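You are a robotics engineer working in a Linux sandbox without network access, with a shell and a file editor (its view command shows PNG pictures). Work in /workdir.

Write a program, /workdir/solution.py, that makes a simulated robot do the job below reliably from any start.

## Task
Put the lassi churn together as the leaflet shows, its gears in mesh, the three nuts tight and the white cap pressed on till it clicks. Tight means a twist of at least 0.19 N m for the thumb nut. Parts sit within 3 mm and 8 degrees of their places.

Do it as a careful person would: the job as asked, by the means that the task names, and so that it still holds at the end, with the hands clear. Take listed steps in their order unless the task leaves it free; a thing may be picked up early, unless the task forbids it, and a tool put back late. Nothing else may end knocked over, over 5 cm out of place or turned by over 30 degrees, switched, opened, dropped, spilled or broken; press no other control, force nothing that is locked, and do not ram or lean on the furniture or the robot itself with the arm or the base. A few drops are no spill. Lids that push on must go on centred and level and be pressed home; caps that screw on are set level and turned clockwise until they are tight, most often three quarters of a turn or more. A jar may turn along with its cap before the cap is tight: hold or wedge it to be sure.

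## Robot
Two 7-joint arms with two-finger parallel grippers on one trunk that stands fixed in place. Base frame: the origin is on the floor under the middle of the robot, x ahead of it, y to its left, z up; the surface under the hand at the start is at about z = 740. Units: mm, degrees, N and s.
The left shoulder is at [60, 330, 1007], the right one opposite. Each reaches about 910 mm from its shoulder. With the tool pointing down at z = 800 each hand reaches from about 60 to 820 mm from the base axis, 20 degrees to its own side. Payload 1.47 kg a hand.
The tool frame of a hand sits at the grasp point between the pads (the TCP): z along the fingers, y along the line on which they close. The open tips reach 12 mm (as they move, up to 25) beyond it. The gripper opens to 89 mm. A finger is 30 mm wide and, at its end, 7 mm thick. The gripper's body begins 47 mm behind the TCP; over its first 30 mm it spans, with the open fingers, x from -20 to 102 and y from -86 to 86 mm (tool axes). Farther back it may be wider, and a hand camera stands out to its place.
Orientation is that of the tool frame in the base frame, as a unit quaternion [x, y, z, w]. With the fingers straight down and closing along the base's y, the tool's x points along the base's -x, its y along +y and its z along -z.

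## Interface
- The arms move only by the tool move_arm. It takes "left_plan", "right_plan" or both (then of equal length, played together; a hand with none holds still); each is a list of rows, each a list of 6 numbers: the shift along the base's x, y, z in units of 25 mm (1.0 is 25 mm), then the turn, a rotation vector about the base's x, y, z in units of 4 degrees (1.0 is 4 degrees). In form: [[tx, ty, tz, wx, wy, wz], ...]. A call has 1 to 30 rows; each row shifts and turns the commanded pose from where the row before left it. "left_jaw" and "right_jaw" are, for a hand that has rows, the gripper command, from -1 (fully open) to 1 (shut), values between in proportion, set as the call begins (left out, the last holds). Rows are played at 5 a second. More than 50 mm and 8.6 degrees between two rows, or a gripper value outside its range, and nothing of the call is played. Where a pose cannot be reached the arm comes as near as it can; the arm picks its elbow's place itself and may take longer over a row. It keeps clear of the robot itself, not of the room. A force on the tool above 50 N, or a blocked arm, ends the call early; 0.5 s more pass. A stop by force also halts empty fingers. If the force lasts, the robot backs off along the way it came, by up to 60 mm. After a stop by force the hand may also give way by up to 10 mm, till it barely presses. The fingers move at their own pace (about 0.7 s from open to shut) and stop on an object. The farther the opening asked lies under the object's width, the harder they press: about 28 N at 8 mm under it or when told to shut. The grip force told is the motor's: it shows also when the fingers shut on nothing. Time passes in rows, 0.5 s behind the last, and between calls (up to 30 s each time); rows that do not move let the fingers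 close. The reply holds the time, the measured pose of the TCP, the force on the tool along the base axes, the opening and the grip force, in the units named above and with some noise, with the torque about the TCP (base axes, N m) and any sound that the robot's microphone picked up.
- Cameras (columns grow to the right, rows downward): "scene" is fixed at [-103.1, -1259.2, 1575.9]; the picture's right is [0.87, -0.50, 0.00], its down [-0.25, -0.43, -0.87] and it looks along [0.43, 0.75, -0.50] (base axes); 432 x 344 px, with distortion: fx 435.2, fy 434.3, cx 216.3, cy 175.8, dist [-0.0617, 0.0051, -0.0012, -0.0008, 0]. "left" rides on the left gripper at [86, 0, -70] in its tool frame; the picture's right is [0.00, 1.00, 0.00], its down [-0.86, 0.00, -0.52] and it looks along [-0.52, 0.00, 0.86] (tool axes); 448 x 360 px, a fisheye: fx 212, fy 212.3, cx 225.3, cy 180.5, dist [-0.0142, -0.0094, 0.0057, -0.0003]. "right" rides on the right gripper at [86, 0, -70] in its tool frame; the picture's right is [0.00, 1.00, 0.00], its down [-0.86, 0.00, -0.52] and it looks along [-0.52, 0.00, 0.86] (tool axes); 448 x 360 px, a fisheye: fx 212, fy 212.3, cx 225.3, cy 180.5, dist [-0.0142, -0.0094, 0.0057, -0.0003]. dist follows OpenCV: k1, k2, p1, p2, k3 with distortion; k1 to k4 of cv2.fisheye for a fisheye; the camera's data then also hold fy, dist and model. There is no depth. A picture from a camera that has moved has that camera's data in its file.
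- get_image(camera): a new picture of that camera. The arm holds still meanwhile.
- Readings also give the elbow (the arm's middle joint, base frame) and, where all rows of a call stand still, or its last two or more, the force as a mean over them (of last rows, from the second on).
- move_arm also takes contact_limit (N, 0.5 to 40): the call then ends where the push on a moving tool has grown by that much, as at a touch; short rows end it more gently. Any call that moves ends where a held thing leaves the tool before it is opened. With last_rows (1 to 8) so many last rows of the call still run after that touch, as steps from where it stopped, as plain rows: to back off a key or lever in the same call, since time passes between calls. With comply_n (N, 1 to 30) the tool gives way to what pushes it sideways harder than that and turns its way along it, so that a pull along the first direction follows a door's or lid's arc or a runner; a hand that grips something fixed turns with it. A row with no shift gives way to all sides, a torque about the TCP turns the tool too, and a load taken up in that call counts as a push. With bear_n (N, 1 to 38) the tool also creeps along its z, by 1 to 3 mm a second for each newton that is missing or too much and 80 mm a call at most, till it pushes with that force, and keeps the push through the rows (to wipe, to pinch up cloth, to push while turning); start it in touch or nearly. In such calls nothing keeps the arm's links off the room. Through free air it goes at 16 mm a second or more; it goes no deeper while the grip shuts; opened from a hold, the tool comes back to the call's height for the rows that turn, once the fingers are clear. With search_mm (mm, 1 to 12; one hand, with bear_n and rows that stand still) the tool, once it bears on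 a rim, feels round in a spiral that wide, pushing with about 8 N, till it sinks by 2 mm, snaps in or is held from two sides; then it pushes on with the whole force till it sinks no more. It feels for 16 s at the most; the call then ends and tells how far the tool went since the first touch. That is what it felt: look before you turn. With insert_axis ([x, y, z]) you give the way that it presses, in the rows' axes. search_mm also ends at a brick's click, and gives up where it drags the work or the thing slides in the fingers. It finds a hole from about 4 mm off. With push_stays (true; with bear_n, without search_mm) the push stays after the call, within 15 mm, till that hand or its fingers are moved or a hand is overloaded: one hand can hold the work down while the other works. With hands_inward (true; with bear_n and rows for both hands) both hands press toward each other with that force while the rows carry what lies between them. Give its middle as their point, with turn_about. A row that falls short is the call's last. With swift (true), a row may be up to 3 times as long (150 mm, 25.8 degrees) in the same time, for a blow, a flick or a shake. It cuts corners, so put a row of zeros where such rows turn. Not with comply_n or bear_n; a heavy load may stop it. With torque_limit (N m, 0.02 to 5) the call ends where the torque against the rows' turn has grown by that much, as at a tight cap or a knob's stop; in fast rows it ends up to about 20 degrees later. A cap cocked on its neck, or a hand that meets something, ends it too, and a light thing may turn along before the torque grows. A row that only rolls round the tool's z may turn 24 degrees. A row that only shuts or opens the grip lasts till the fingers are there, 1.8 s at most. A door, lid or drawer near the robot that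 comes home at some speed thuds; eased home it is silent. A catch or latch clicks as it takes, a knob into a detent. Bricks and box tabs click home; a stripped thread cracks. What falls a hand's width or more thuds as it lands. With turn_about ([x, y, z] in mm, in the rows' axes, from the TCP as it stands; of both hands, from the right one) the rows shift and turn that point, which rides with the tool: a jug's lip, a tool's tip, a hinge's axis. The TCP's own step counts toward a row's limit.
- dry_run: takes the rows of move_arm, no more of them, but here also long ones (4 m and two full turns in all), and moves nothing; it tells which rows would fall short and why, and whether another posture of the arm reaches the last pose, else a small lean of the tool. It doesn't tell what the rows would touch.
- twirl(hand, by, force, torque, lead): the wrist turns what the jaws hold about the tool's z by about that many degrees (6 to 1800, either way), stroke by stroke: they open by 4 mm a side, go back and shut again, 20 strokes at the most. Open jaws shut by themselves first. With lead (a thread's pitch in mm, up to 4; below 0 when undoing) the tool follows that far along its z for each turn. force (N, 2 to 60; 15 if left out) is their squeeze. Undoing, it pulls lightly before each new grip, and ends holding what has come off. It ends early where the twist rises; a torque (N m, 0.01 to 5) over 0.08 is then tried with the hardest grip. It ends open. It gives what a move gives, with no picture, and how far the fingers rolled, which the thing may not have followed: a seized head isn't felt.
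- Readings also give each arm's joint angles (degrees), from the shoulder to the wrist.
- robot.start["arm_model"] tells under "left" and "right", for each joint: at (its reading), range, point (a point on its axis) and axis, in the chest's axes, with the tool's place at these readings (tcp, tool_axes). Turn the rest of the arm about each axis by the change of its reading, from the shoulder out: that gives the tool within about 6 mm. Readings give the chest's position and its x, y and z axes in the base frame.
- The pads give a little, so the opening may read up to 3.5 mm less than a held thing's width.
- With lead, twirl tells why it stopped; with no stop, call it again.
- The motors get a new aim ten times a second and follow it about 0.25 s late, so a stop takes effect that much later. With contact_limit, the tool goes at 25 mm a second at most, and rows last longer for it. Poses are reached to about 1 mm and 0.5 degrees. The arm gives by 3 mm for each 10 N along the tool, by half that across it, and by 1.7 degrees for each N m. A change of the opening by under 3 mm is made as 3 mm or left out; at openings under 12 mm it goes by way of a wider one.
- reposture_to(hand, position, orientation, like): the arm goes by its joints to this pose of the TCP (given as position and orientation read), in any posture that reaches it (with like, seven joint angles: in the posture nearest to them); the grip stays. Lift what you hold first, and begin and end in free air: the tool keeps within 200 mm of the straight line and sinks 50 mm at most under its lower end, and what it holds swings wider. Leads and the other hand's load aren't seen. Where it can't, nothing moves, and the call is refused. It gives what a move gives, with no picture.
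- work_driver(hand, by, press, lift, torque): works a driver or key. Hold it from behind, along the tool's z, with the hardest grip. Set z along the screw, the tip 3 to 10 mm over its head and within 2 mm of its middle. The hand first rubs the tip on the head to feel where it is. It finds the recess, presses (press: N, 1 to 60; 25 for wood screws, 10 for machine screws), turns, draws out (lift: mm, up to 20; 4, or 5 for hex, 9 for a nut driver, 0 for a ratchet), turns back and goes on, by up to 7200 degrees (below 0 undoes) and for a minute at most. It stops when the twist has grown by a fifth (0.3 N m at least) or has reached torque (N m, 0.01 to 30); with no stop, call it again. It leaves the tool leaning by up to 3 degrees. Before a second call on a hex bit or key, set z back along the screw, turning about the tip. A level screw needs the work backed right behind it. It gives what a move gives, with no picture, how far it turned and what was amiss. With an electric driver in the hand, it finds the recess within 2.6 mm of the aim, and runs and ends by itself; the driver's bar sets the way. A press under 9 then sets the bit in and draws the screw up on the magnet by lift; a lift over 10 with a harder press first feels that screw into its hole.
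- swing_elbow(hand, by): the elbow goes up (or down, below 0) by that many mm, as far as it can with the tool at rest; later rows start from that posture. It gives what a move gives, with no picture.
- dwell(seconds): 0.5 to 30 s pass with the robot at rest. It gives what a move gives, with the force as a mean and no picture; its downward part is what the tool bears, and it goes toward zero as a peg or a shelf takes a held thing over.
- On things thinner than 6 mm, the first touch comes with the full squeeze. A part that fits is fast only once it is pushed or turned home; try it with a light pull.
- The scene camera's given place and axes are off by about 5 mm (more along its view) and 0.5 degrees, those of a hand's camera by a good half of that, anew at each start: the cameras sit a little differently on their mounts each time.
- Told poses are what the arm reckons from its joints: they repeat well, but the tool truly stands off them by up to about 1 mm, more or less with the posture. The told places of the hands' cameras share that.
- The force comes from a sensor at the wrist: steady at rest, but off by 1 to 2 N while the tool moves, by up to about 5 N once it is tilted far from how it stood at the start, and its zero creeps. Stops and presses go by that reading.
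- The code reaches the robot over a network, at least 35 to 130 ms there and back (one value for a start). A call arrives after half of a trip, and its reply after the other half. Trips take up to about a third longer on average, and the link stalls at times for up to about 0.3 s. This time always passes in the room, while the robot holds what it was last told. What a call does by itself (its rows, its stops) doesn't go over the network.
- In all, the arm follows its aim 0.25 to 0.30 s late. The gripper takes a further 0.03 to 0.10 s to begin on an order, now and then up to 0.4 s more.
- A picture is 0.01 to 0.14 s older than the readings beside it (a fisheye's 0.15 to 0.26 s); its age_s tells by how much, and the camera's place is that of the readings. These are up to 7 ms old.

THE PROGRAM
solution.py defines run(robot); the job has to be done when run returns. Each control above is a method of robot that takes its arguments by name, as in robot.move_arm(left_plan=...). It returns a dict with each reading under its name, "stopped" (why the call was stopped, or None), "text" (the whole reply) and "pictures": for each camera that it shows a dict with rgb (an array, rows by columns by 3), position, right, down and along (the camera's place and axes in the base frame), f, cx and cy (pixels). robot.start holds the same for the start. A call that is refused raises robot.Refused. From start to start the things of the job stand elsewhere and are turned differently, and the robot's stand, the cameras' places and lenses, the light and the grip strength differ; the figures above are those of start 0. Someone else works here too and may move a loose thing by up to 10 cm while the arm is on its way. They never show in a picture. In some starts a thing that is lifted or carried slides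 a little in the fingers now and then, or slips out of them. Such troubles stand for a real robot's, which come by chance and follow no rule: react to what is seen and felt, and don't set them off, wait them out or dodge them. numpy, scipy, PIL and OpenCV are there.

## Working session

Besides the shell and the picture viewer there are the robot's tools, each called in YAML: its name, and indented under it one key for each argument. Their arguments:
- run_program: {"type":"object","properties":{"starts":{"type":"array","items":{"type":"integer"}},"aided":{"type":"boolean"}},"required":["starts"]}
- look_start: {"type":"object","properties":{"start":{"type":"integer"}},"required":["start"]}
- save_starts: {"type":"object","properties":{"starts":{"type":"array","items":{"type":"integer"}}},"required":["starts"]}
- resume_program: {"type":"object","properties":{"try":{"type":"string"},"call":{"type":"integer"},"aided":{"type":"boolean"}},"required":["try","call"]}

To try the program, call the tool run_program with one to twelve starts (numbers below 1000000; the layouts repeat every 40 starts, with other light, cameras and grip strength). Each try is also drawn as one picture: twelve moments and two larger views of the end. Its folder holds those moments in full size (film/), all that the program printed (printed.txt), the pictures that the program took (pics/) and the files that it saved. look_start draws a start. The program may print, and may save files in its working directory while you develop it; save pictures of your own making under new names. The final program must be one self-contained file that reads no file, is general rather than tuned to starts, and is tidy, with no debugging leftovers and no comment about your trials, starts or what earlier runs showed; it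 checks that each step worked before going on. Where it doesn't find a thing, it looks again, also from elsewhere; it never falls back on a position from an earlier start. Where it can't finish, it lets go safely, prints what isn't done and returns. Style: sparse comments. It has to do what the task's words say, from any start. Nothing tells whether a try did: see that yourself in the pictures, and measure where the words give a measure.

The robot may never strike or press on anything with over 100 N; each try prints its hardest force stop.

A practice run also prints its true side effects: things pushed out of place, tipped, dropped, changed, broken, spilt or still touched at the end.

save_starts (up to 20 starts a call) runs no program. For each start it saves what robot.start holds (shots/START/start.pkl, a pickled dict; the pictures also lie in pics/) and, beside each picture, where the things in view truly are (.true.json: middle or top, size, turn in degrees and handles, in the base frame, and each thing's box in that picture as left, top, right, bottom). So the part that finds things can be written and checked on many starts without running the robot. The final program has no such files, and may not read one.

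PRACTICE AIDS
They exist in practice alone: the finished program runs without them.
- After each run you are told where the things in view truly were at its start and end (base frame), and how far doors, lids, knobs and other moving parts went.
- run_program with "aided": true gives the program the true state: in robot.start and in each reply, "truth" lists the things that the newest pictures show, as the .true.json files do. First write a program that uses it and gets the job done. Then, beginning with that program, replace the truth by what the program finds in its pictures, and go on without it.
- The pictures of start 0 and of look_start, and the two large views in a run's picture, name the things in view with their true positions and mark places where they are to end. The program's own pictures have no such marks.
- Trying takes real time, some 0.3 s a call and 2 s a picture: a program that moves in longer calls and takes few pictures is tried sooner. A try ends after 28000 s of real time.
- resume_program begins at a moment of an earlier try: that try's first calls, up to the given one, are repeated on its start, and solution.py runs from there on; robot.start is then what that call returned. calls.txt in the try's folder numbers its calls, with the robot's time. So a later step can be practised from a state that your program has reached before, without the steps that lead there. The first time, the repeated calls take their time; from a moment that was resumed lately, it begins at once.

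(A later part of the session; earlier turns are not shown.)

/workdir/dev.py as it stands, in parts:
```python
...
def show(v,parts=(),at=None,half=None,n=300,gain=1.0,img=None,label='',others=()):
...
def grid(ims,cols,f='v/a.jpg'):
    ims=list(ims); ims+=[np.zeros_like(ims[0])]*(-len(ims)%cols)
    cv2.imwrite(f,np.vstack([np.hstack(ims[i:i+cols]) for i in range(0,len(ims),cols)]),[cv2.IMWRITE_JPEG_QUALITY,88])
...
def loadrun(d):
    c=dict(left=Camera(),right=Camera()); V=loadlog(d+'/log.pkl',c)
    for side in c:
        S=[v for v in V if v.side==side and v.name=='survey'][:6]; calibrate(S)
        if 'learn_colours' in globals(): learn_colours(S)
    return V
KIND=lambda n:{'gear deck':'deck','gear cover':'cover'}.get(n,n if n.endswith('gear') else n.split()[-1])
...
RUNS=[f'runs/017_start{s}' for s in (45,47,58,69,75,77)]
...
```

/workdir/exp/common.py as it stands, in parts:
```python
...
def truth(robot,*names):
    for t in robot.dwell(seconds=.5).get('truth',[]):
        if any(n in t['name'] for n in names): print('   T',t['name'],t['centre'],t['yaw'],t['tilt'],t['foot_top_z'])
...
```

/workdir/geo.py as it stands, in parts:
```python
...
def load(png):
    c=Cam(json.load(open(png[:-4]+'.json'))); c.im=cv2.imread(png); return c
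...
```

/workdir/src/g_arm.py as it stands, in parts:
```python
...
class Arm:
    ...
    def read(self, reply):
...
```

```bash
cd /workdir && cat src/e_find.py src/f_bench.py src/g_arm.py
```

```text
# ---------------------------------------------------------------- finding things

# Radius of the patch of colour that a part makes on a chart.
PATCH = {'star': 26, 'sleeve': 11, 'cap': 9, 'small gear': 16, 'middle gear': 19, 'large gear': 28, 'spacer': 8, 'nut': 12}
WHITE = 'sleeve', 'cap'


def stencil(chart, layer, outline, yaws, count=1, border=8.0, contrast=1.0):
    """Where an outline covers most of a layer and its border least, as (score, level pose), the best first."""
    half = int((np.linalg.norm(outline, axis=1).max() + border) / chart.cell) + 4
    scores = []
    for yaw in yaws:
        inside = np.zeros((2 * half + 1,) * 2, np.uint8)
        cv2.fillPoly(inside, [np.int32(np.round(apply(turn(z=yaw), lifted(outline, 0))[:, 1::-1] / chart.cell)) + half], 1)
        gap = ndimage.distance_transform_edt(1 - inside) * chart.cell
        around = (gap > 3) & (gap <= 3 + border)
        scores.append(cv2.filter2D(layer, -1, np.float32(inside / inside.sum() - contrast * around / around.sum())))
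    best, found = np.max(scores, axis=0), []
    for _ in range(count):
        cell = np.unravel_index(np.argmax(best), best.shape)
        found.append((float(best[cell]), shift(*chart.places[cell]) @ turn(z=yaws[np.argmax([s[cell] for s in scores])])))
        best[np.linalg.norm(chart.places - chart.places[cell], axis=2) < 1.7 * np.linalg.norm(outline, axis=1).mean()] = -1
    return found


def spots(kind, chart, views, heights, bare):
    """Patches like this part's with bare ground around them, as (score, point), the best first."""
    found = []
    for z in heights:
        (layer,), _ = chart.lay(views, z, lambda view: [view.mask(PAINT[kind])])
        if kind == 'crank':
            patches = stencil(chart, layer, block(84, 16, 0, 0).outline, np.arange(0, 180, 12), 4)
        else:
            patches = stencil(chart, layer * (bare > 0.2), disc(PATCH[kind], 0, 0).outline, [0], 12, contrast=1.5)
        for score, pose in patches:
            point = apply(pose, z * UP)
            found.append((score * min(1, chart.at(bare, point) / 0.55) * (1.6 if kind == 'star' else 1), point))
    found.sort(key=lambda spot: -spot[0])
    return [(score, point) for k, (score, point) in enumerate(found)
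            if score > 0.12 and all(apart(point, other) > 1.5 * PATCH.get(kind, 25) for _, other in found[:k])]


def middle_of_patch(kind, views, point):
    """Where the sight lines through the middles of the part's patches meet."""
    for _ in range(3):
        normal, pull = 0.004 * np.eye(3), 0.004 * point
        for view in views:
            eye = view.pose[:3, 3]
            weights = view.mask(PAINT[kind]) * view.clear
            pixels = np.argwhere(weights > 0.3)
            rays = view.rays(pixels[:, ::-1])
            near = np.linalg.norm(np.cross(rays, point - eye), axis=1) < SHAPES[kind].radius + 5
            if near.any():
                ray = unit(weights[tuple(pixels[near].T)] @ rays[near])
                normal += np.eye(3) - np.outer(ray, ray)
                pull += eye - ray * (ray @ eye)
        point = np.linalg.solve(normal, pull)
    return point


def overlap(kind, pose, view):
    """How well the part's silhouette and its patch of colour coincide, from 0 to 1."""
    shape, eye, back = SHAPES[kind], view.pose[:3, 3], inverse(pose)
    middle = apply(pose, shape.middle)
    size = 1.2 * shape.radius * view.focal[0] / np.linalg.norm(middle - eye)
    pixels = view.project(middle) + size * np.dstack(np.mgrid[-1:1:36j, -1:1:36j])
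    covered = shape.hit(apply(back, eye), apply(back, eye + view.rays(pixels).reshape(-1, 3)), True).reshape(36, 36)
    clear, mask = (np.clip(sample(image, pixels), 0, 1) for image in (view.clear, view.mask(PAINT[kind])))
    return (clear * covered * mask).sum() / ((clear * np.maximum(covered, mask)).sum() + 1)


def attitudes(kind):
    """Ways in which a part may be lying."""
    period, step = PERIOD.get(kind, 1), {'small gear': 9, 'middle gear': 7.5, 'large gear': 5}.get(kind, 12)
    tilts = (0, 14, 28) if kind == 'star' else (0, 20, 38, 58, 90) if kind in REVERSIBLE else (0, 18, 36, 58, 90, 118, 150, 180)
    for tilt in tilts:
        for way in np.arange(0, 360, 360 if tilt % 180 == 0 else 45 if tilt < 25 else 24):
            for yaw in np.arange(0, period, step):
                yield turn(*polar(way, tilt)) @ turn(z=yaw)


def right_way_up(kind, pose):
    if kind in REVERSIBLE and pose[2, 2] < 0:
        return pose @ shift(z=2 * SHAPES[kind].middle[2]) @ turn(x=180)
    return pose


def recognise(kind, views, point, ground):
    """The pose of a part that lies near a point, and how well it agrees with the views; ground gives heights."""
    shape, colour = SHAPES[kind], PAINT[kind]
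    middle = middle_of_patch(kind, views, point)
    poses = shift(*middle) @ np.array(list(attitudes(kind))) @ shift(*-shape.bulk.mean(axis=0))
    points = np.einsum('kij,nj->kni', poses[:, :3, :3], shape.bulk[:120]) + poses[:, None, :3, 3]
    poses = poses[np.argsort(-sum(sample(view.mask(colour), view.project(points)).mean(axis=1) for view in views))]

    def settled(pose, slack, reaches=(2.5, 1.2)):
        pose, score = fit(shape, pose, views, slack, colour, reaches=reaches)
        cloud = apply(pose, shape.cloud)
        afloat = max((cloud[:, 2] - ground(cloud, 3)).min(), (ground(cloud, -3) - cloud[:, 2]).max())
        return score + 0.5 * np.mean([overlap(kind, pose, view) for view in views]) - 0.01 * np.clip(afloat - 2.5, 0, 12), pose

    def best(trials):
        return max(trials, key=lambda trial: trial[0])

    def polished(trials, slack):
        score, pose = best(settled(pose, slack, (1.2, 0.6)) for _, pose in sorted(trials, key=lambda trial: -trial[0])[:3])
        if kind in ('small gear', 'large gear'):
            turns = np.arange(0, 180, 36 if kind == 'small gear' else 20)
            score, pose = best(settled(pose @ turn(z=angle), slack, (0.6,)) for angle in turns)
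        return score, pose

    upright, free = (4, 4, 0.7, 0.3, 0.3, 8), (4, 4, 4, 15, 15, 15)
    standing = [shift(z=z - pose[2, 3]) @ pose for pose in poses[poses[:, 2, 2] > 0.999][:4]
                for z in {float(ground(middle, grow)) for grow in (-4, 4)}]
    score, pose = polished([settled(pose, upright) for pose in standing], upright)
    score, pose = best([(score + 0.035, pose), polished([settled(pose, free) for pose in poses[:24]], free)])
    return right_way_up(kind, pose), score


def find_plate(kind, chart, views, allowed, z):
    """The pose of the deck or the cover, and how well it agrees with the views."""
    shape, colour = SHAPES[kind], PAINT.get(kind, 'glass steel white')
    (layer,), _ = chart.lay(views, z, lambda view: [view.mask(colour)])
    layer, trials = np.float32(layer * allowed(chart.places)), []
    starts = [stencil(chart, layer, shape.solids[0].outline, np.arange(first, first + 60, 5))[0] for first in range(0, 360, 60)]
    for _, start in sorted(starts, key=lambda found: -found[0])[:3]:
        near = facing(views, apply(start, z * UP), 3)
        pose, _ = fit(shape, shift(z=z) @ start, near, (6, 6, 5, 5, 5, 5), PAINT.get(kind), reaches=(7, 4, 2))
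        trials.append(fit(shape, pose, near, (4, 4, 4, 5, 5, 3), reaches=(3, 1.5, 0.7)))
    return max(trials, key=lambda trial: trial[1])


def find_pot(chart, views, allowed):
    """The pose of the open pot, and how well it agrees with the views."""
    shape, slack = SHAPES['pot'], (8, 8, 0.5, 0.1, 0.1, 5)

    def edginess(view):
        slope = np.hypot(*np.gradient(view.tones[..., 0]))
        return [slope / (slope + 0.03), view.mask('steel glass black')]

    (edges, steel), _ = chart.lay(views, TABLE + RIM, edginess)
    radius = np.hypot(*np.mgrid[-48:49, -48:49]) * chart.cell
    rim, beside, within = (zone / zone.sum() for zone in (abs(radius - 80) < 3, abs(abs(radius - 80) - 10) < 4, radius < 76))
    scores = cv2.filter2D(edges, -1, rim - beside) + 0.15 * cv2.filter2D(steel, -1, within) - ~allowed(chart.places)
    pose = shift(*chart.places[np.unravel_index(np.argmax(scores), scores.shape)], TABLE)
    views = facing(views, apply(pose, RIM * UP), 3)
    pose, _ = fit(shape, pose, views, slack, reaches=(6, 3))
    pose, _ = max((fit(shape, pose @ turn(z=yaw), views, slack, reaches=(3,)) for yaw in range(0, 180, 4)), key=lambda t: t[1])
    return fit(shape, pose, views, slack)


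def find_boards(chart, views):
    (layer,), _ = chart.lay(views, BOARD, lambda view: [view.mask('wood')])
    found = stencil(chart, layer, block(322, 288, 0, 0).outline, np.arange(-20, 21, 2.0), 2, border=15)
    boards = []
    for kind, (_, pose) in zip(('gear board', 'deck board'), sorted(found, key=lambda f: f[1][1, 3])):
        pose = shift(z=BOARD) @ pose
        pose, _ = fit(SHAPES[kind], pose, facing(views, pose[:3, 3], 4), (5, 5, 0.1, 0.01, 0.01, 2), 'wood', reaches=(5, 2))
        boards.append(Part(kind, pose))
    return boards


def facing(views, point, count):
    """The views that show a point best."""
    def merit(view):
        eye = view.pose[:3, 3]
        return view.shows(point + polar(np.arange(0, 360, 45), 40)).mean() * (eye[2] - point[2]) / np.linalg.norm(eye - point) ** 3
    return sorted(views, key=merit)[::-1][:count]


# ---------------------------------------------------------------- the bench

class Bench:
    """What is known of the table and the things on it."""

    def __init__(self, views):
        self.chart = chart = Chart((250, -720), (1100, 760), 2.0)
        self.loose, self.built = [], []
        (bare,), seen = chart.lay(views, TABLE + 1, lambda view: [view.mask('table wood blend')])
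        seen = seen > 0.003
        rows = (bare * seen).sum(axis=1) / (seen.sum(axis=1) + 1)
        self.front = chart.places[np.argmax(ndimage.minimum_filter1d(rows, 7) > 0.5), 0, 0] - 6
        strange = (1 - bare) * seen * (chart.places[..., 0] > self.front + 30)
        (_, self.leaflet), = stencil(chart, np.float32(strange * (chart.places[..., 0] > self.front + 200)),
                                     block(50, 430, 0, 0, (25, 0)).outline, np.arange(-20, 21, 2.0), border=10)
        self.clutter = np.zeros(bare.shape, bool)
        self.take_stock(views)
        strange = (strange > 0.75) & ~self.covered(chart.places, 45) & (self.leaflet_distance(chart.places) > 30)
        self.clutter = ndimage.binary_dilation(ndimage.binary_opening(strange, np.ones((11, 11))), iterations=5)

    def take_stock(self, views):
        """Finds everything anew in views of the whole table."""
        self.boards = find_boards(self.chart, views)
        self.loose = [part for part in self.loose if part.kind not in ('deck', 'cover', 'shaft')]
        if self.fitted('deck'):
            deck = self.fitted('deck')[0]
            pose, score = find_plate('deck', self.chart, views, self.on_table, deck.pose[2, 3])
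            if score > 0.3:
                self.shift_churn(level(pose) @ inverse(level(deck.pose)))
        else:
            pose, score = find_pot(self.chart, views, self.on_table)
            if score < 0.25:
                raise Mishap('the pot is not to be seen')
            if self.built:
                pose = pose @ turn(z=180 * round((yaw_of(self.pot.pose) - yaw_of(pose)) / 180))
                self.shift_churn(pose @ inverse(self.pot.pose))
            else:
                self.built.append(Part('pot', pose))
        if self.wanted('shaft'):
            self.loose.append(Part('shaft', self.boards[0].pose @ shift(*HOLDER), False))
        for kind, z in ('deck', BOARD + 12), ('cover', BOARD + 6):
            if self.wanted(kind):
                pose, score = find_plate(kind, self.chart, views, lambda p: self.on_table(p) & ~self.covered(p, 4, 60), z)
                if score > 0.28:
                    self.loose.append(Part(kind, pose))
        self.track(self.chart, views)

    def track(self, chart, views):
        """Forgets the small parts that the views no longer show, and notes those that are new."""
        (bare,), seen = chart.lay(views, BOARD, lambda view: [view.mask('table wood blend')])
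        open_ground = self.on_table(chart.places) & ~self.covered(chart.places, 3, 60)
        for kinds in [[kind] for kind in PAINT if kind in PATCH and kind not in WHITE] + [['crank'], WHITE]:
            kinds = [kind for kind in kinds if self.wanted(kind)]
            if not kinds:
                continue
            size = int((2 * PATCH.get(kinds[0], 25) + 36) / chart.cell)
            found = spots(kinds[0], chart, views, (TABLE + 8, BOARD + 8), ndimage.uniform_filter(bare, size))
            found = [(score, point) for score, point in found if chart.at(open_ground, point) and chart.at(seen, point) > 0.01]
            self.loose = [part for part in self.loose if part.kind not in kinds or not chart.holds(part.middle, 25)
                          or chart.at(seen, part.middle + polar(np.arange(0, 360, 60), 15)).min() < 0.1
                          or any(apart(part.middle, point) < 0.5 * part.shape.radius + 6 for _, point in found)]
            for score, point in found:
                lacking = sum(map(self.wanted, kinds)) > sum(part.kind in kinds for part in self.loose)
                if (score > 0.45 or lacking and score > 0.17) and all(apart(point, part.middle) > 15 for part in self.loose):
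                    self.loose.append(Part(kinds[0], shift(*point - SHAPES[kinds[0]].middle * [1, 1, 0] - 8 * UP), False))

    @property
    def pot(self):
        return self.built[0]

    def fitted(self, kind):
        return [part for part in self.built if part.kind == kind]

    def wanted(self, kind):
        return COUNT.get(kind, 1) - len(self.fitted(kind))

    def shift_churn(self, change, first=0):
        for part in self.built[first:]:
            part.pose = change @ part.pose

    def leaflet_distance(self, points, z=TABLE):
        """Level distance from the leaning leaflet, as it stands at height z."""
        local = (points[..., :2] - self.leaflet[:2, 3]) @ self.leaflet[:2, :2]
        return box_distance(local, np.array([0.43 * (z - TABLE), -220]), np.array([400, 220]))

    def on_table(self, points):
        return (points[..., 0] > self.front - 4) & (self.leaflet_distance(points) > 4) & ~self.chart.at(self.clutter, points)

    def covered(self, points, margin, least_radius=0):
        """Which points lie under or by a known thing."""
        heights = paint(self.chart, [part for part in self.built + self.loose if part.shape.radius > least_radius])
        return self.chart.at(ndimage.distance_transform_edt(heights <= TABLE) * self.chart.cell, points) < margin

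    def ground(self, points, grow=0):
        """Height of the flat support under points, with the supports' edges moved out by `grow`."""
        height = np.full(points.shape[:-1], TABLE)
        for board in self.boards:
            inside = abs(apply(inverse(board.pose), points)[..., :2]) < board.shape.high[:2] - 1 + grow
            height = np.where(inside.all(axis=-1), BOARD, height)
        for deck in self.fitted('deck'):
            height = np.where(np.linalg.norm((points - deck.pose[:3, 3])[..., :2], axis=-1) < 86 + grow, deck.pose[2, 3], height)
        return height

    def heights(self, chart, without=()):
        heights = paint(chart, [part for part in self.boards + self.built + self.loose if part not in without])
        local = (chart.places - self.leaflet[:2, 3]) @ self.leaflet[:2, :2]
        leaflet = np.clip((local[..., 0] + 3) / 0.43, 0, 280) * (abs(local[..., 1]) < 222)
        return np.float32(np.maximum(heights, TABLE + np.maximum(leaflet, 45 * self.chart.at(self.clutter, chart.places))))

    def free_spots(self, part, shoulders, shun=None):
        """Roomy flat places for setting a part down within reach of these shoulders, the best first."""
        places, heights = self.chart.places, self.heights(self.chart, [part])
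        steps = ndimage.maximum_filter(heights, 3) > ndimage.minimum_filter(heights, 3) + 1
        steps |= (places[..., 0] < self.front + 30) | (abs(places[..., 1] - self.pot.pose[1, 3]) > 440)
        if shun is not None:
            steps |= shun(places)
        flat, roomy, open_air = (ndimage.distance_transform_edt(~blocked) * self.chart.cell
                                 for blocked in (steps, heights > BOARD + 9, heights > BOARD + 40))
        size = part.shape.girth
        merit = np.minimum(flat - size, 22) + 0.6 * np.minimum(roomy - size, 55) + 0.3 * np.minimum(open_air, 120)
        merit[flat < size + 5] = -1e4
        for shoulder in shoulders:
            reach = np.linalg.norm(places - shoulder[:2], axis=2)
            merit -= 0.05 * abs(reach - 500) + 1e4 * ((reach > 690) | (reach < 330))
        found = []
        for _ in range(8):
            cell = np.unravel_index(np.argmax(merit), merit.shape)
            if merit[cell] > -1e3:
                found.append(np.r_[places[cell], heights[cell]])
            merit[np.linalg.norm(places - places[cell], axis=2) < 45] = -1e4
        return found


def paint(chart, parts):
    """The heights of these parts over the table."""
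    patches = []
    for part in parts:
        for prism in part.shape.solids if part.sure else [disc(part.shape.girth + 4, 0, part.shape.high[2] + 8, part.shape.middle)]:
            corners = apply(part.pose, np.vstack([lifted(prism.outline, z) for z in (prism.z0, prism.z1)]))
            hull = cv2.convexHull(np.int32((corners[:, :2] - chart.low)[:, ::-1] / chart.cell * 8))
            patches.append((corners[:, 2].max(), hull, part.kind == 'pot' and prism is part.shape.solids[0]))
    heights = np.full(chart.places.shape[:2], TABLE, np.float32)
    for top, hull, hollow in sorted(patches, key=lambda patch: patch[0]):
        cv2.fillConvexPoly(heights, hull, TABLE + 4 if hollow else top, shift=3)
        if hollow:
            cv2.polylines(heights, [hull], True, top, int(6 / chart.cell), shift=3)
    return heights


# ---------------------------------------------------------------- the arms

class Mishap(Exception):
    """A step did not work out; it may be tried again."""


def pointing(heading, pitch=0.0):
    """Tool orientation with the fingers down and the camera looking along the heading; pitch lowers the camera."""
    return turn(z=heading) @ turn(y=180 - pitch)


def heading_of(tool):
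    return yaw_of(tool @ turn(y=180))


class Arm:
    def __init__(self, robot, side):
        self.robot, self.side = robot, side
        self.camera = Camera()
        model = robot.start['arm_model'][side]
        chest = shift(*robot.start['chest position'])
        chest[:3, :3] = Rotation.from_matrix(np.transpose(robot.start['chest axes'])).as_matrix()
        self.pivots, self.axes = apply(chest, model['point']), unit(np.array(model['axis']) @ chest[:3, :3].T)
        self.model_joints, self.limits = np.array(model['at']), np.array(model['range'])
        self.model_tool = chest @ shift(*model['tcp'])
        self.model_tool[:3, :3] = chest[:3, :3] @ Rotation.from_matrix(np.transpose(model['tool_axes'])).as_matrix()
        self.shoulder = self.pivots[1]
        self.read(robot.start)
        self.aim = self.pose

    def read(self, reply):
        side = self.side
        self.pose = shift(*reply[side + '_position'])
        self.pose[:3, :3] = Rotation.from_quat(reply[side + '_orientation']).as_matrix()
        self.force, self.moment = np.array(reply[side + '_contact_force']), np.array(reply[side + '_moment'])
        self.opening, self.joints = reply[side + '_gripper_width'], np.array(reply[side + '_joint angles'])
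        self.text, self.stopped = reply['text'], reply['stopped']
        return self.stopped

    def forward(self, joints):
        """Tool pose, and each joint's pivot and axis, at these joint angles."""
        chain, pivots, axes = np.eye(4), [], []
        for pivot, axis, angle in zip(self.pivots, self.axes, joints - self.model_joints):
            pivots.append(apply(chain, pivot))
            axes.append(chain[:3, :3] @ axis)
            link = turn(*axis * angle)
            link[:3, 3] = pivot - link[:3, :3] @ pivot
            chain = chain @ link
        return chain @ self.model_tool, np.array(pivots), np.array(axes)

    def posture(self, tool, roll_room=12.0):
        """Elbow-up joint angles for a tool pose; None if they are near a limit, a stretched arm or a flipped wrist."""
        outward = bearing(apply(tool, [0, 0, -247]) - self.shoulder)
        sense = np.sign(self.axes[0, 2])
        joints = np.array([sense * outward, 25, 0, 100, 0, 55, sense * (180 - (heading_of(tool) - outward) % 360)])
        for _ in range(16):
            reached, pivots, axes = self.forward(joints)
            error = between(reached, tool) / [5, 5, 5, 1, 1, 1]
            if np.linalg.norm(error) < 0.1:
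                joints[6] = wrap(joints[6])
                easy = 22 < joints[3] < 168 and 14 < joints[5] < 160 and abs(joints[4]) < 120
                return joints if easy and abs(joints[6]) < self.limits[6, 1] - roll_room else None
            slopes = np.r_[np.radians(np.cross(axes, reached[:3, 3] - pivots).T) / 5, axes.T]
            slopes[:, 2] = 0
            step = slopes.T @ np.linalg.solve(slopes @ slopes.T + 1e-4 * np.eye(6), error)
            joints = joints + step * min(1, 25 / abs(step).max())
        return None

    def play(self, steps, opening=None, **options):
        """Runs rows given in mm and degrees; tells why they were stopped, if they were."""
        order = {self.side + '_plan': (np.array(steps, float) / [25, 25, 25, 4, 4, 4]).tolist()}
        if opening is not None:
            order[self.side + '_jaw'] = float(np.clip(1 - opening / 44.5, -1, 1))
        start = self.aim
        self.read(self.robot.move_arm(**order, **options))
        for step in steps:
            self.aim = nudged(self.aim, np.array(step, float))
        if set(options) - {'contact_limit'} or self.stopped and not options:
            self.aim = self.pose
        elif self.stopped:
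            way = between(start, self.aim)
            self.aim = nudged(start, way * (between(start, self.pose) @ way) / (way @ way + 1e-9))
        return self.stopped

    def move(self, goal, pace=30.0, spin=8.0, rest=0, **options):
        """Goes straight to a pose, `pace` mm and `spin` degrees a row at most."""
        way = between(self.aim, goal)
        count = int(np.ceil(max(np.linalg.norm(way[:3]) / pace, np.linalg.norm(way[3:]) / spin, 1)))
        steps = [way / count] * count + [np.zeros(6)] * rest
        for first in range(0, len(steps), 30):
            if self.play(steps[first:first + 30], **options):
                break
        return self.stopped

    def swing(self, goal):
        """Goes to a pose by the joints, ending elbow up."""
        joints = self.posture(goal, roll_room=3)
        if joints is None:
            raise Mishap(f'the {self.side} arm cannot reach {goal[:3, 3].round()}')
        self.read(self.robot.reposture_to(hand=self.side, position=goal[:3, 3].tolist(), like=joints.tolist(),
                                          orientation=Rotation.from_matrix(goal[:3, :3]).as_quat().tolist()))
        self.aim = self.pose if self.stopped else goal
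        return self.stopped

    def set_fingers(self, opening):
        self.play(np.zeros((4, 6)), opening)

    def look(self):
        self.play(np.zeros((2, 6)))
        picture = self.robot.get_image(camera=self.side)['pictures'][self.side]
        return View(picture, self.camera, self.pose, self.opening)
```

```bash
cd /workdir && cat build.sh both.sh dev.py t_find.py exp/common.py exp/watch.py exp/e9.py exp/e4.py exp/e6.py exp/e7.py
```

```text
#!/bin/bash
# build.sh [extra files...]
cd /workdir; cat src/[a-y]_*.py "$@" > solution.py; python3 -m py_compile solution.py
export OMP_NUM_THREADS=1 OPENBLAS_NUM_THREADS=1; rm -f v/a.jpg /tmp/ims?.pkl; timeout 560 python3 $1 0 & timeout 560 python3 $1 1; wait
python3 -c "
exec(open('dev.py').read())
a=sum((pickle.load(open(f'/tmp/ims{i}.pkl','rb')) for i in (0,1)),[]); grid(a[:48],1400//a[0].shape[1])"
# dev helpers: loads src/[a-z]_*.py into this namespace
import glob,pickle,json,sys,time
for _f in sorted(glob.glob('/workdir/src/[a-y]_*.py')): exec(compile(open(_f).read(),_f,'exec'))
np.set_printoptions(precision=2,suppress=True,linewidth=170)
NOM=shift(86,0,-70); _a=np.arcsin(0.5173); NOM[:3,:3]=np.array([[0,1,0],[-np.cos(_a),0,-np.sin(_a)],[-np.sin(_a),0,np.cos(_a)]]).T
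def mkview(pic,cam,opening=89):
    v=View(pic,cam,None,opening); v.hand=v.told@inverse(NOM); v.raw=np.asarray(pic['rgb']); return v
def loadlog(f,cams):
    out=[]
    for n,side,o in pickle.load(open(f,'rb')):
        v=mkview(o['pictures'][side],cams[side]); v.name=n; v.side=side; out.append(v)
    return out
class P:
    def __init__(s,shape,pose,colour=None): s.shape,s.pose,s.colour=shape,pose,colour
def show(v,parts=(),at=None,half=None,n=300,gain=1.0,img=None,label='',others=()):
    "crop round `at` with the model edges dotted in"
    if at is None: at=apply(parts[0].pose,parts[0].shape.middle)
    if half is None: half=parts[0].shape.radius*1.1+2
    at=np.array(at,float); c=v.project(at[None])[0]; h=half*212/np.linalg.norm(at-v.pose[:3,3]); s=n/(2*h)
    M=np.array([[-s,0,n/2+s*c[0]],[0,-s,n/2+s*c[1]]])
    src=getattr(v,'raw',v.rgb)[...,::-1] if img is None else img
    im=cv2.warpAffine(np.clip(src.astype('f')*gain,0,255).astype(np.uint8),M,(n,n),flags=cv2.INTER_CUBIC)
    for p in parts:
        o=Outline(p.shape,p.pose,v,None,others)
        if len(o.points):
            for q,sd in zip(v.project(apply(p.pose,o.points))@M[:,:2].T+M[:,2],o.sides):
                cv2.circle(im,tuple(int(x) for x in np.round(q*4)),4,(0,255,255) if sd else (255,0,255),-1,cv2.LINE_AA,2)
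    if label: cv2.putText(im,str(label),(2,12),0,0.42,(0,0,0),3); cv2.putText(im,str(label),(2,12),0,0.42,(255,255,255),1)
    return im
def grid(ims,cols,f='v/a.jpg'):
    ims=list(ims); ims+=[np.zeros_like(ims[0])]*(-len(ims)%cols)
    cv2.imwrite(f,np.vstack([np.hstack(ims[i:i+cols]) for i in range(0,len(ims),cols)]),[cv2.IMWRITE_JPEG_QUALITY,88])
def sift_ba(cam,V):
    from scipy.optimize import least_squares
    S=cv2.SIFT_create(contrastThreshold=0.02); F=[]
    for v in V:
        g=cv2.resize(cv2.cvtColor(v.raw,cv2.COLOR_RGB2GRAY),None,fx=2,fy=2,interpolation=cv2.INTER_CUBIC)
        m=np.zeros_like(g); m[:430]=1
        k,d=S.detectAndCompute(g,m); F.append(((np.array([x.pt for x in k])-0.75)/2,d))
    A=[]
    for i,j in itertools.combinations(range(len(V)),2):
        if np.linalg.norm(V[i].told[:3,3]-V[j].told[:3,3])<15: continue
        M=[a for a,b in cv2.BFMatcher().knnMatch(F[i][1],F[j][1],k=2) if a.distance<.75*b.distance]
        if len(M)>5: A.append((i,j,F[i][0][[m.queryIdx for m in M]],F[j][0][[m.trainIdx for m in M]]))
    def res(x):
        cam.mount=nudged(np.eye(4),x); r=[]
        for i,j,a,b in A:
            ra,rb=V[i].rays(a),V[j].rays(b); t=unit(V[i].pose[:3,3]-V[j].pose[:3,3])
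            r.append(212*(unit(np.cross(t,ra))*rb).sum(1))
        return np.r_[np.concatenate(r),x/[3,3,3,.3,.3,.3]*.3]
    x=np.zeros(6)
    for s in (4,1.5,.5): x=least_squares(res,x,loss='cauchy',f_scale=s).x
    r=res(x); print('sift',x,len(r),(abs(r)<1).sum())
def loadlog(f,cams):
    out=[]
    for n,side,o in pickle.load(open(f,'rb')):
        v=mkview(o['pictures'][side],cams[side],o.get('w',89)); v.name=n; v.side=side; v.o=o; out.append(v)
    return out
def cams32():
    c=dict(left=Camera(),right=Camera()); c['right'].mount=nudged(np.eye(4),np.array([3.8,-1,6.8,-.35,.35,.2])); c['left'].mount=nudged(np.eye(4),np.array([-.3,1,2.2,0,.3,0])); return c
def whole(v,n=400,gain=1.2,parts=(),label=''):
    at=v.pose[:3,3]+200*v.rays([225,150]); return show(v,parts,at,140,n,gain,label=label or getattr(v,'name',''))
def loadrun(d):
    c=dict(left=Camera(),right=Camera()); V=loadlog(d+'/log.pkl',c)
    for side in c:
        S=[v for v in V if v.side==side and v.name=='survey'][:6]; calibrate(S)
        if 'learn_colours' in globals(): learn_colours(S)
    return V
KIND=lambda n:{'gear deck':'deck','gear cover':'cover'}.get(n,n if n.endswith('gear') else n.split()[-1])
def tpose(t):
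    "pose of a level thing from its truth entry"
    k=KIND(t['name']); R=turn(z=t['yaw']); sh=SHAPES[k]; m=sh.middle.copy()
    if k=='deck': m[2]=10
    return shift(*t['centre'])@R@shift(*-m)
RUNS=[f'runs/017_start{s}' for s in (45,47,58,69,75,77)]
PAL=dict(table=(150,170,150),wood=(90,150,190),white=(255,255,255),cream=(190,230,240),steel=(130,100,100),black=(0,0,0),brown=(20,50,110),orange=(0,130,255),brass=(0,230,230),red=(0,0,230),green=(0,200,0),blue=(255,0,0),blend=(150,150,170))
exec(open('dev.py').read())
ims=[]
for d in RUNS[int(sys.argv[1])::2]:
    A=loadrun(d); V=[v for v in A if v.name=='survey']; T=pickle.load(open(d+'/truth.pkl','rb')); t0=time.time()
    tt=lambda k:[t for t in T.values() if KIND(t['name'])==k]
    B=Bench(V); e=between(tpose(tt('pot')[0]),B.pot.pose)
    o=f"{d[-2:]} {time.time()-t0:.0f}s front {B.front-B.boards[0].pose[0,3]:.0f} leaf {B.leaflet[:2,3]} clut {B.clutter.sum()} pot {e[:2]} {wrap(yaw_of(B.pot.pose)-tt('pot')[0]['yaw'],180):.1f} "
    o+=' '.join(p.kind[:3]+(f"{e:.0f}" if (e:=min([apart(p.middle,t['centre']) for t in tt(p.kind)]+[99]))<20 else f'?{p.middle[:2].round()}') for p in B.loose)+'\n   '
    t0=time.time()
    for k,t in T.items():
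        kind=KIND(k[0]); vs=[v for v in A if v.name==k]
        if kind in PATCH or kind=='crank':
            p,s=recognise(kind,vs,np.array(t['centre'])+[3,-3,0],B.ground); err=np.linalg.norm(apply(p,SHAPES[kind].middle)-t['centre']); dy=wrap(yaw_of(p)-t['yaw'],{180:90}.get(PERIOD[kind],PERIOD[kind])) if kind in PERIOD else 0
            if t['tilt']>5 or tilt_of(p)>2 or err>2.5 or abs(dy)>2 or s<.8:
                o+=f"{kind[:3]} {tilt_of(p):.0f}/{t['tilt']} e{err:.1f} y{dy:.0f} s{s:.2f}; "
                if abs(tilt_of(p)-t['tilt'])>4 or t['tilt']>30 or abs(dy)>3: ims+=[show(v,[Part(kind,p)],n=170,gain=1.4,label=f"{d[-2:]} {tilt_of(p):.0f}/{t['tilt']}") for v in vs]
            for v in vs: v.__dict__.pop('masks',None)
    print(o,f'{time.time()-t0:.0f}s')
pickle.dump(ims,open(f'/tmp/ims{sys.argv[1]}.pkl','wb'))
import pickle
np.set_printoptions(precision=1,suppress=True,linewidth=170)
LOG=[]
def extra(A): return ' | '.join(l for l in A.text.split('\n') if not l.startswith(('left_','right_','chest','time_s','left joints','right joints')))
def st(A,tag): print(tag,A.pose[:3,3],'hd',round(heading_of(A.pose),1),'F',A.force,'M',A.moment.round(2).tolist(),'w',A.opening,extra(A)[:330])
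def truth(robot,*names):
    for t in robot.dwell(seconds=.5).get('truth',[]):
        if any(n in t['name'] for n in names): print('   T',t['name'],t['centre'],t['yaw'],t['tilt'],t['foot_top_z'])
def snap(A,name):
    A.play(np.zeros((2,6))); o=A.robot.get_image(camera=A.side); o['hand']=A.pose; o['w']=A.opening; LOG.append((name,A.side,o)); pickle.dump(LOG,open('log.pkl','wb'))
def over(A,x,y,hd,z=950):
    if A.pose[2,3]<z-5: A.move(shift(z=z-A.aim[2,3])@A.aim)
    A.swing(shift(x,y,z)@pointing(hd))
def toz(A,z,**k): return A.move(shift(z=z-A.aim[2,3])@A.aim,**k)
def pick(A,x,y,ztip,hd,w,name,more=16):
    over(A,x,y,hd); z=ztip+tip_reach(w); toz(A,z+25,opening=w+more); toz(A,z,pace=5,contact_limit=3); A.set_fingers(0); st(A,'pick '+name); toz(A,z+30,pace=8,rest=2); st(A,' lifted')
def arms(robot):
    L=Arm(robot,'left'); R=Arm(robot,'right')
    R.camera.mount=nudged(np.eye(4),np.array([3.8,-1,6.8,-.35,.35,.2])); L.camera.mount=nudged(np.eye(4),np.array([-.3,1,2.2,0,.3,0])); return L,R
def view(A,name):
    snap(A,name); return View(LOG[-1][2]['pictures'][A.side],A.camera,A.pose,A.opening)
def seen(v,name,guess,slack=(4,4,.01,.01,.01,3),r=2,others=()):
    p,s=max((fit(SHAPES[name],shift(x,y)@guess,[v],slack,reaches=(2,1,.5),expected=guess,others=others) for x,y in ((0,0),(r,0),(-r,0),(0,r),(0,-r))),key=lambda a:a[1])
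    print('   seen',name,p[:3,3],between(guess,p),round(s,2)); return p
def take(A,name,guess,hd,w,ztip,at=(0,0,0),more=14):
    c=apply(guess,at); over(A,c[0],c[1],hd); z=guess[2,3]+ztip+tip_reach(w); toz(A,z+22,opening=w+more)
    p=seen(view(A,'pre '+name),name,guess); c=apply(p,at)
    A.move(shift(c[0],c[1],z+15)@pointing(hd)); toz(A,z,pace=5,contact_limit=3); A.set_fingers(0); st(A,'pick '+name); G=inverse(A.pose)@p; G[1,3]-=apply(G,at)[1]
    toz(A,z+30,pace=8,rest=2); st(A,' lifted'); return G
def put(A,G,goal,clear,lim=2):
    T=goal@inverse(G); A.move(shift(z=clear)@T); A.move(shift(z=-2)@T,pace=1.5,contact_limit=lim); left=A.pose[2,3]-T[2,3]; print('  put left',round(left,1),A.pose[:3,3],A.force,A.moment.tolist()); return left
def shaft_top(v,foot):
    p=seen(v,'shaft',foot,(.5,.5,.3,2,2,5)); return apply(p,[0,0,98]),yaw_of(p)


_plain_run=run
class _TooLong(BaseException): pass
def run(robot):
    import threading,ctypes
    me=threading.get_ident()
    dog=threading.Timer(globals().get('LIMIT',2700),lambda:ctypes.pythonapi.PyThreadState_SetAsyncExc(ctypes.c_ulong(me),ctypes.py_object(_TooLong))); dog.daemon=True; dog.start()
    try: _plain_run(robot)
    except _TooLong: print('WATCHDOG')
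    finally: dog.cancel()
def run(robot):
    L,R=arms(robot); T={}
    def note(o):
        for t in o.get('truth',[]):
            if not any(k[0]==t['name'] and apart(k[1],t['centre'])<6 for k in T): T[t['name'],tuple(t['centre'])]=t
    def shot(A,name):
        A.play(np.zeros((1,6))); o=robot.get_image(camera=A.side); o['hand']=A.pose; o['w']=A.opening; LOG.append((name,A.side,o)); note(o)
    def near(A,x,y,z,hd):
        p=np.array([x,y,z],float)
        while A.posture(shift(*p)@pointing(hd)) is None: p[:2]+=10*unit(A.shoulder[:2]-p[:2])
        return shift(*p)@pointing(hd)
    note(robot.start)
    parks={L:shift(330,520,1020)@pointing(270),R:shift(330,-520,1020)@pointing(90)}
    for A in sorted((L,R),key=lambda A:abs(A.pose[1,3])): A.swing(parks[A])
    done=set()
    for A,hd,route in (R,90,((400,-420),(640,-420),(640,-200),(400,-200),(400,20),(620,20))),(L,270,((400,520),(640,520),(640,300),(400,300),(400,80),(620,80))):
        for x,y in route: A.move(near(A,x,y,960,hd),pace=45); shot(A,'survey')
        tall=[(t['centre'],r) for t in T.values() for n,r in (('pot',215),('shaft',130)) if n in t['name']]
        while True:
            todo=[k for k,t in T.items() if k not in done and k[0].split()[-1] in 'pot shaft star sleeve deck gear spacer cover crank nut cap'.split() and (k[0].split()[-1] in ('pot','deck','cover','crank'))==(A is L)]
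            if not todo: break
            k=min(todo,key=lambda k:apart(k[1],A.pose[:3,3])); done.add(k)
            for dx in -50,50:
                G=near(A,k[1][0]+dx*(k[0][-5:]!='shaft' or dx<0)*(.5 if dx>0 and 'pot' in k[0] else 1),k[1][1]+(15 if A is R else -15),880,hd)
                z=940 if k[0][-3:] in('pot','aft') else 885 if 'deck' in k[0] or any(apart(c,G[:3,3])<r for c,r in tall) else 835
                if A.aim[2,3]<880 and (dx<0 or z>880): toz(A,885,pace=45)
                A.move(shift(z=max(z,A.aim[2,3])-880)@G,pace=45)
                if abs(A.aim[2,3]-z)>1: toz(A,z,pace=45)
                shot(A,k)
            if z>900: A.move(shift(-60)@A.aim)
        toz(A,1020,pace=45); A.move(parks[A],pace=45)
    pickle.dump(LOG,open('log.pkl','wb')); pickle.dump(T,open('truth.pkl','wb'))
    print(len(done),[(t['name'][-3:],t['tilt']) for t in T.values() if t['name'][-3:] in('nut','cap')])
def mesh(a,na,b,nb):
    d=bearing(b-a[:3,3]); return d+180+180/nb+(d-yaw_of(a))*na/nb
def run(robot):
    L,R=arms(robot)
    L.set_fingers(46); toz(L,900); over(L,400,400,90,980)
    D=shift(597.6,-2.1,831)@turn(z=-90); SL=(2,2,1,.3,.3,1)
    def drop(G,goal,name,clear,w,period=None,hd=90):
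        T=goal@inverse(G); a=wrap(hd-heading_of(T)); a=a if period is None else round(a/period)*period
        goal=goal@turn(z=a); T=goal@inverse(G); over(R,T[0,3],T[1,3],heading_of(T)); R.move(shift(z=clear+8)@T)
        v=view(R,'hover '+name); d=seen(v,'deck',D,SL); h=seen(v,name,R.pose@G,(2,2,.5,.5,.5,3))
        if abs(put(R,G,shift(*(d@inverse(D)@goal-goal)[:2,3])@goal,clear,3))>1.5:
            R.play(np.zeros((3,6)),bear_n=4,search_mm=3); st(R,'search')
        R.set_fingers(w+10); toz(R,R.aim[2,3]+40); p=seen(view(R,'placed '+name),name,goal); truth(robot,name); return p
    G=take(R,'small gear',shift(504,-169,750)@turn(z=83),83,19,9.7)
    s=drop(G,D,'small gear',16,19,90)
    G=take(R,'middle gear',shift(582,-250,750)@turn(z=-90),90,19,9.7); c=apply(D,MIDDLE_PIN)
    m=drop(G,shift(*c)@turn(z=mesh(s,10,c,12)),'middle gear',16,19,30)
    G=take(R,'large gear',shift(576,-319,750)@turn(z=-86),94,16,17); c=apply(D,LARGE_PIN)
    m=drop(G,shift(*c)@turn(z=mesh(m,12,c,18)),'large gear',18,16,20)
    for xy,stud,e in zip(((483,-244),(512,-379),(405,-380)),STUDS,(0,1,2)):
        G=take(R,'spacer',shift(*xy,750),90,16,9.8); drop(G,shift(e)@D@shift(*stud),'spacer',35,16)
    over(R,400,-450,90,980)
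    C=shift(380.4,307,754.4)@turn(z=-119.6); over(L,380,307,90); toz(L,810,opening=44); v=view(L,'pre cover'); C=seen(v,'cover',C,(4,4,3,6,6,4)); C=seen(v,'cover',C,(4,4,3,6,6,4))
    T=C@shift(z=5+tip_reach(28))@pointing(180); L.move(shift(z=20)@T); L.move(T,pace=4,contact_limit=3); L.set_fingers(0); st(L,'cover'); G=inverse(L.pose)@C; toz(L,850,pace=10)
    goal=D@shift(*LARGE_PIN)@shift(z=16); T=goal@inverse(G); over(L,T[0,3],T[1,3],heading_of(T),960); L.move(shift(z=42)@T)
    v=view(L,'hover cover'); d=seen(v,'deck',D,SL); G=inverse(L.pose)@seen(v,'cover',L.pose@G,(2,2,2,3,3,3)); truth(robot,'cover')
    put(L,G,d@inverse(D)@goal,38,3); snap(L,'cover down'); truth(robot,'gear cover')
def run(robot):
    L,R=arms(robot)
    print(R.joints)
    for k in range(2):
        R.read(robot.twirl(hand='right',by=720,force=15,torque=0.3,lead=1.25)); R.aim=R.pose; st(R,'twirl'); print(R.joints); truth(robot,'nut','pot')
    D=shift(597,-3.5,830.5)@turn(z=-90.2); SL=(2,2,1,.3,.3,1)
    G=take(R,'nut',shift(454,-407,750),90,24,5)
    goal=D@shift(*STUDS[1])@shift(z=20); T=shift(*goal[:3,3])@inverse(G); over(R,T[0,3],T[1,3],90); R.move(shift(z=24)@T)
    v=view(R,'hover nut'); d=seen(v,'deck',D,SL); h=seen(v,'nut',R.pose@G,(2,2,.5,.5,.5,3)); G=inverse(R.pose)@h
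    goal=shift(*apply(d,STUDS[1])[:2],850)
    if put(R,G,goal,15,2)>9: R.play(np.zeros((3,6)),bear_n=4,search_mm=3); st(R,'search')
    truth(robot,'nut'); snap(R,'nut on')
    c=R.pose[:3,3].copy(); out=bearing(c-R.shoulder)
    def roll(a,step=24,**k):
        n=int(np.ceil(abs(a)/step)); return R.play([[0,0,k.pop('dz',0)/n,0,0,a/n]]*n,**k)
    R.set_fingers(36); roll((out-25-90)%360); st(R,'back'); print(R.joints)
    for k in range(9):
        R.set_fingers(0); st(R,'shut'); s=roll(-310,torque_limit=0.12); st(R,'rolled'); print(R.joints)
        if s: break
        R.set_fingers(36); roll(310); R.move(shift(z=-1.08)@R.aim)
    truth(robot,'nut','pot')
def run(robot):
    L,R=arms(robot)
    def roll(a,step=24,**k):
        n=int(np.ceil(abs(a)/step)); return R.play([[0,0,0,0,0,a/n]]*n,**k)
    R.set_fingers(36); roll(130); R.set_fingers(0); R.play(np.zeros((4,6))); st(R,'shut')
    for k in range(14):
        R.play([[0,0,0,0,0,-3]]+[[0]*6]*4); print(round(heading_of(R.pose),1),R.moment[2],R.force,R.opening)
    truth(robot,'nut','pot','deck')
    R.set_fingers(36); toz(R,950); over(R,400,-450,90,980)
    over(L,410,20,83.6); toz(L,800,opening=40); C=shift(410,20,742.3)@turn(z=83.6)@turn(y=6.6); v=view(L,'pre crank')
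    for k in 0,1: C=seen(v,'crank',C,(4,4,2,4,4,4))
    T=C@shift(z=3.5+tip_reach(21))@pointing(0); L.move(shift(z=20)@T); L.move(T,pace=4,contact_limit=3); L.set_fingers(0); st(L,'crank'); G=inverse(L.pose)@C; toz(L,900,pace=15)
    g=shift(597.6,-54.6,830)@turn(z=-90); goal=g@shift(z=30)@turn(z=-90); T=goal@inverse(G); over(L,T[0,3],T[1,3],heading_of(T),970); L.move(shift(z=30)@T)
    v=view(L,'hover crank'); g=seen(v,'large gear',g,(2,2,.5,.5,.5,3)); G=inverse(L.pose)@seen(v,'crank',L.pose@G,(2,2,2,3,3,3)); truth(robot,'crank','large')
    goal=g@shift(z=30)@turn(z=-90)
    if put(L,G,goal,25,3)>1.5: L.play(np.zeros((3,6)),bear_n=4,search_mm=3); st(L,'search')
    L.set_fingers(36); toz(L,940); snap(L,'crank on'); truth(robot,'crank','large'); over(L,400,400,90,980)
    G=take(R,'cap',shift(474,-318,750),90,17,6); goal=g@shift(z=42); T=shift(*goal[:3,3])@inverse(G); over(R,T[0,3],T[1,3],90,970); R.move(shift(z=18)@T)
    v=view(R,'hover cap'); g=seen(v,'large gear',g,(2,2,.5,.5,.5,3)); G=inverse(R.pose)@seen(v,'cap',R.pose@G,(2,2,1,1,1,3))
    put(R,G,shift(*apply(g,[0,0,42])),13,2); truth(robot,'crank','large')
    for k in range(16):
        R.play([[0,0,-1,0,0,0]]+[[0]*6]*3); st(R,'press')
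        if R.force[2]>30: break
    truth(robot,'crank','large'); R.set_fingers(30); toz(R,950); snap(R,'cap on')
```

```bash
cd /workdir && cat cadfit.py cad3.py && cat > t_crank.py <<'E'
exec(open('dev.py').read())
ims=[]
for d in RUNS:
    A=loadrun(d); T=pickle.load(open(d+'/truth.pkl','rb'))
    for k,t in T.items():
        if KIND(k[0])=='crank':
            print(d,t)
            for v in A:
                if v.name==k: ims.append(show(v,[],t['centre'],55,n=330,gain=1.3,label=d[-2:]))
grid(ims,4)
E
python3 t_crank.py
```

```text
from dev import *
def cadfit(cam,views,parts,slack,iters=(2,1.5,1,1,.7,.7,.5,.5),maxd=330,vslack=.5):
    told=[v.told.copy() for v in views]; exp={n:p.pose.copy() for n,p in parts.items()}
    acc={n:np.zeros((len(p.shape.solids)+len(p.shape.bores),5)) for n,p in parts.items()}
    for reach in iters:
        off={};N=6+3*len(views); pri=[4]*3+[.4]*3+[vslack]*(3*len(views)); cur=list(between(np.eye(4),cam.mount))+[x for v,t in zip(views,told) for x in (v.told-t)[:3,3]]
        for n,p in parts.items():
            off[n]=N; N+=6+acc[n].size; pri+=list(slack[n]); cur+=list(between(exp[n],p.pose))+list(acc[n].ravel())
            for k,s in enumerate(list(p.shape.solids)+list(p.shape.bores)):
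                free=3 if np.linalg.norm(s.outline.mean(0))>12 and len(s.outline)<60 else .001
                pri+=[free,free,1,1,1]
        H=np.diag(1/np.square(pri)); g=-H@np.array(cur)
        for n,p in parts.items():
            pr=list(p.shape.solids)+list(p.shape.bores); rims=[s.rim(.3) for s in pr]
            for vi,v in enumerate(views):
                if np.linalg.norm(v.pose[:3,3]-p.pose[:3,3])>maxd: continue
                o=Outline(p.shape,p.pose,v,None,[q for q in parts.values() if q is not p and q.shape.radius>100])
                if len(o.points)<10: continue
                o.match(p.pose,reach); J,m=o.equations(p.pose); J*=2;m*=2
                D=[np.linalg.norm(o.points[:,None,:2]-r[0],axis=2) for r in rims]
                k=np.argmin([d.min(1)+np.maximum(0,np.maximum(s.z0-o.points[:,2],o.points[:,2]-s.z1)) for d,s in zip(D,pr)],axis=0)
                A=np.zeros((len(m),N)); A[:,:6]=J[:,6:]; A[:,6+3*vi:9+3*vi]=-J[:,:3]; A[:,off[n]:off[n]+6]=J[:,:6]; Jl=J[:,:3]@p.pose[:3,:3]
                for j,s in enumerate(pr):
                    w=k==j; b=off[n]+6+5*j; out=rims[j][1][D[j][w].argmin(1)][:,::-1]*[1,-1]; z=o.points[w,2]
                    A[w,b:b+2]=Jl[w,:2]; A[w,b+2]=(Jl[w,:2]*out).sum(1); A[w,b+3]=Jl[w,2]*(abs(z-s.z0-s.bevel)<.01); A[w,b+4]=Jl[w,2]*(abs(z-s.z1+s.bevel)<.01)
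                H+=A.T@A; g+=A.T@m
        x=np.linalg.solve(H,g); cam.mount=cam.mount@nudged(np.eye(4),x[:6])
        for vi,v in enumerate(views): v.told[:3,3]+=x[6+3*vi:9+3*vi]
        for n,p in parts.items():
            p.pose=nudged(p.pose,x[off[n]:off[n]+6]); d=x[off[n]+6:off[n]+6+acc[n].size].reshape(-1,5); acc[n]+=d
            for s,e in zip(list(p.shape.solids)+list(p.shape.bores),d):
                t=unit(np.roll(s.outline,-1,0)-s.outline); t0=np.roll(t,1,0); nn=((t+t0)/(1+(t*t0).sum(1))[:,None])[:,::-1]*[1,-1]
                s.outline=s.outline+e[:2]+nn*e[2]
                if s.circle: s.circle=(s.circle[0]+e[:2],s.circle[1]+e[2])
            acc[n][:,3:]-=d[:,3:]; p.dz=d[:,3:]
            p.shape=Shape(p.shape.solids,p.shape.bores,p.shape.pitch)
    print('mount',between(np.eye(4),cam.mount),'view off sd',np.std([(v.told-t)[:3,3] for v,t in zip(views,told)],axis=0))
    for n,p in parts.items():
        print(n,p.pose[:3,3],round(yaw_of(p.pose),1),round(tilt_of(p.pose),1))
        for s,a,dz in zip(list(p.shape.solids)+list(p.shape.bores),acc[n],p.dz): print('    ',('disc',s.circle[0],round(float(s.circle[1]),2)) if s.circle else ('poly grow',a[:3]),'z',np.array([s.z0,s.z1])+dz)
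    return [(v.told-t)[:3,3] for v,t in zip(views,told)]
def multi(p,views,slack,r=3,reaches=(2,1)):
    p.pose=max((fit(p.shape,shift(x,y)@p.pose,views,slack,reaches=reaches) for x in (-r,0,r) for y in (-r,0,r)),key=lambda a:a[1])[0]
from cadfit import *
cams=dict(left=Camera(),right=Camera())
V=loadlog('runs/005_start32/log.pkl',cams); W=loadlog('runs/007_start32/log.pkl',cams)
cams['right'].mount=nudged(np.eye(4),np.array([4.1,-.4,6,-.25,.35,.15])); cams['left'].mount=pickle.load(open('cad2.pkl','rb'))
ims=[]
if 'r' in sys.argv[1]:
    T={'sleeve':(394,-230,750,0),'small gear':(500,-168.5,750,83),'middle gear':(580,-250,750,-90),'large gear':(573,-319,750,-86),'spacer':(481,-244,750,0),'nut':(448,-127,750,0),'cap':(466,-316,750,0),'star':(731,-275,740,44)}
    parts={n:P(SHAPES[n],shift(*t[:3])@turn(z=t[3])) for n,t in T.items()}
    R=V[:25]; cadfit(cams['right'],R,parts,{n:[3,3,.01,.01,.01,3] for n in parts},maxd=250)
    ims+=[show(v,[p],gain=1.4,n=250) for n,p in parts.items() for v in R[12:] if v.name==n.split()[0]]
if 'l' in sys.argv[1]:
    L=V[25:41]+W[:8]
    parts=dict(deck=P(SHAPES['deck'],shift(601,314,762)@turn(z=-90.6)),cover=P(SHAPES['cover'],shift(398,340,758)@turn(z=-120)@shift(38,2,-2)),
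      crank=P(SHAPES['crank'],shift(413,56,756)@turn(z=83)@turn(y=6)@shift(-34.5,0,-19)),pot=P(SHAPES['pot'],shift(597,-2,740)@turn(z=-90)),bearing=P(SHAPES['bearing'],shift(597,-2,740)))
    multi(parts['cover'],V[31:36],[9,9,5,9,9,9],reaches=(3,2,1))
    sl=dict(deck=[3,3,3,.01,.01,3],cover=[3]*6,crank=[3]*6,pot=[3,3,.01,.01,.01,3],bearing=[3,3,.01,.01,.01,.01])
    o=cadfit(cams['left'],L,parts,sl,maxd=260)
    pickle.dump((cams['left'].mount,{n:p.pose for n,p in parts.items()}),open('cad3.pkl','wb'))
    for n,vs in dict(deck=[V[30]],cover=[V[31],V[35]],crank=[V[39]]).items(): ims+=[show(v,[parts[n]],gain=1.3,n=400,half=parts[n].shape.radius*.85) for v in vs]
    ims+=[show(W[7],[parts['pot']],[597,93,830],30,400,1.5),show(W[4],[parts['bearing']],None,None,400,1.5)]
grid(ims,6 if 'r' in sys.argv[1] else 3)
runs/017_start45 {'name': 'churn crank', 'centre': [480.0, 194.0, 768.0], 'size': [89.0, 21.0, 38.0], 'yaw': 24.0, 'tilt': 20, 'foot_top_z': [742.0, 794.0]}
runs/017_start47 {'name': 'churn crank', 'centre': [454.0, 48.0, 756.0], 'size': [89.0, 21.0, 38.0], 'yaw': 51.0, 'tilt': 6, 'foot_top_z': [733.0, 780.0]}
runs/017_start58 {'name': 'churn crank', 'centre': [575.0, 339.0, 767.0], 'size': [89.0, 21.0, 38.0], 'yaw': -66.0, 'tilt': 13, 'foot_top_z': [742.0, 793.0]}
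runs/017_start69 {'name': 'churn crank', 'centre': [554.0, 356.0, 766.0], 'size': [89.0, 21.0, 38.0], 'yaw': 153.0, 'tilt': 6, 'foot_top_z': [743.0, 790.0]}
runs/017_start75 {'name': 'churn crank', 'centre': [461.0, 78.0, 756.0], 'size': [89.0, 21.0, 38.0], 'yaw': 33.0, 'tilt': 6, 'foot_top_z': [733.0, 780.0]}
runs/017_start77 {'name': 'churn crank', 'centre': [423.0, 222.0, 751.0], 'size': [89.0, 21.0, 38.0], 'yaw': 12.0, 'tilt': 113, 'foot_top_z': [728.0, 774.0]}
```

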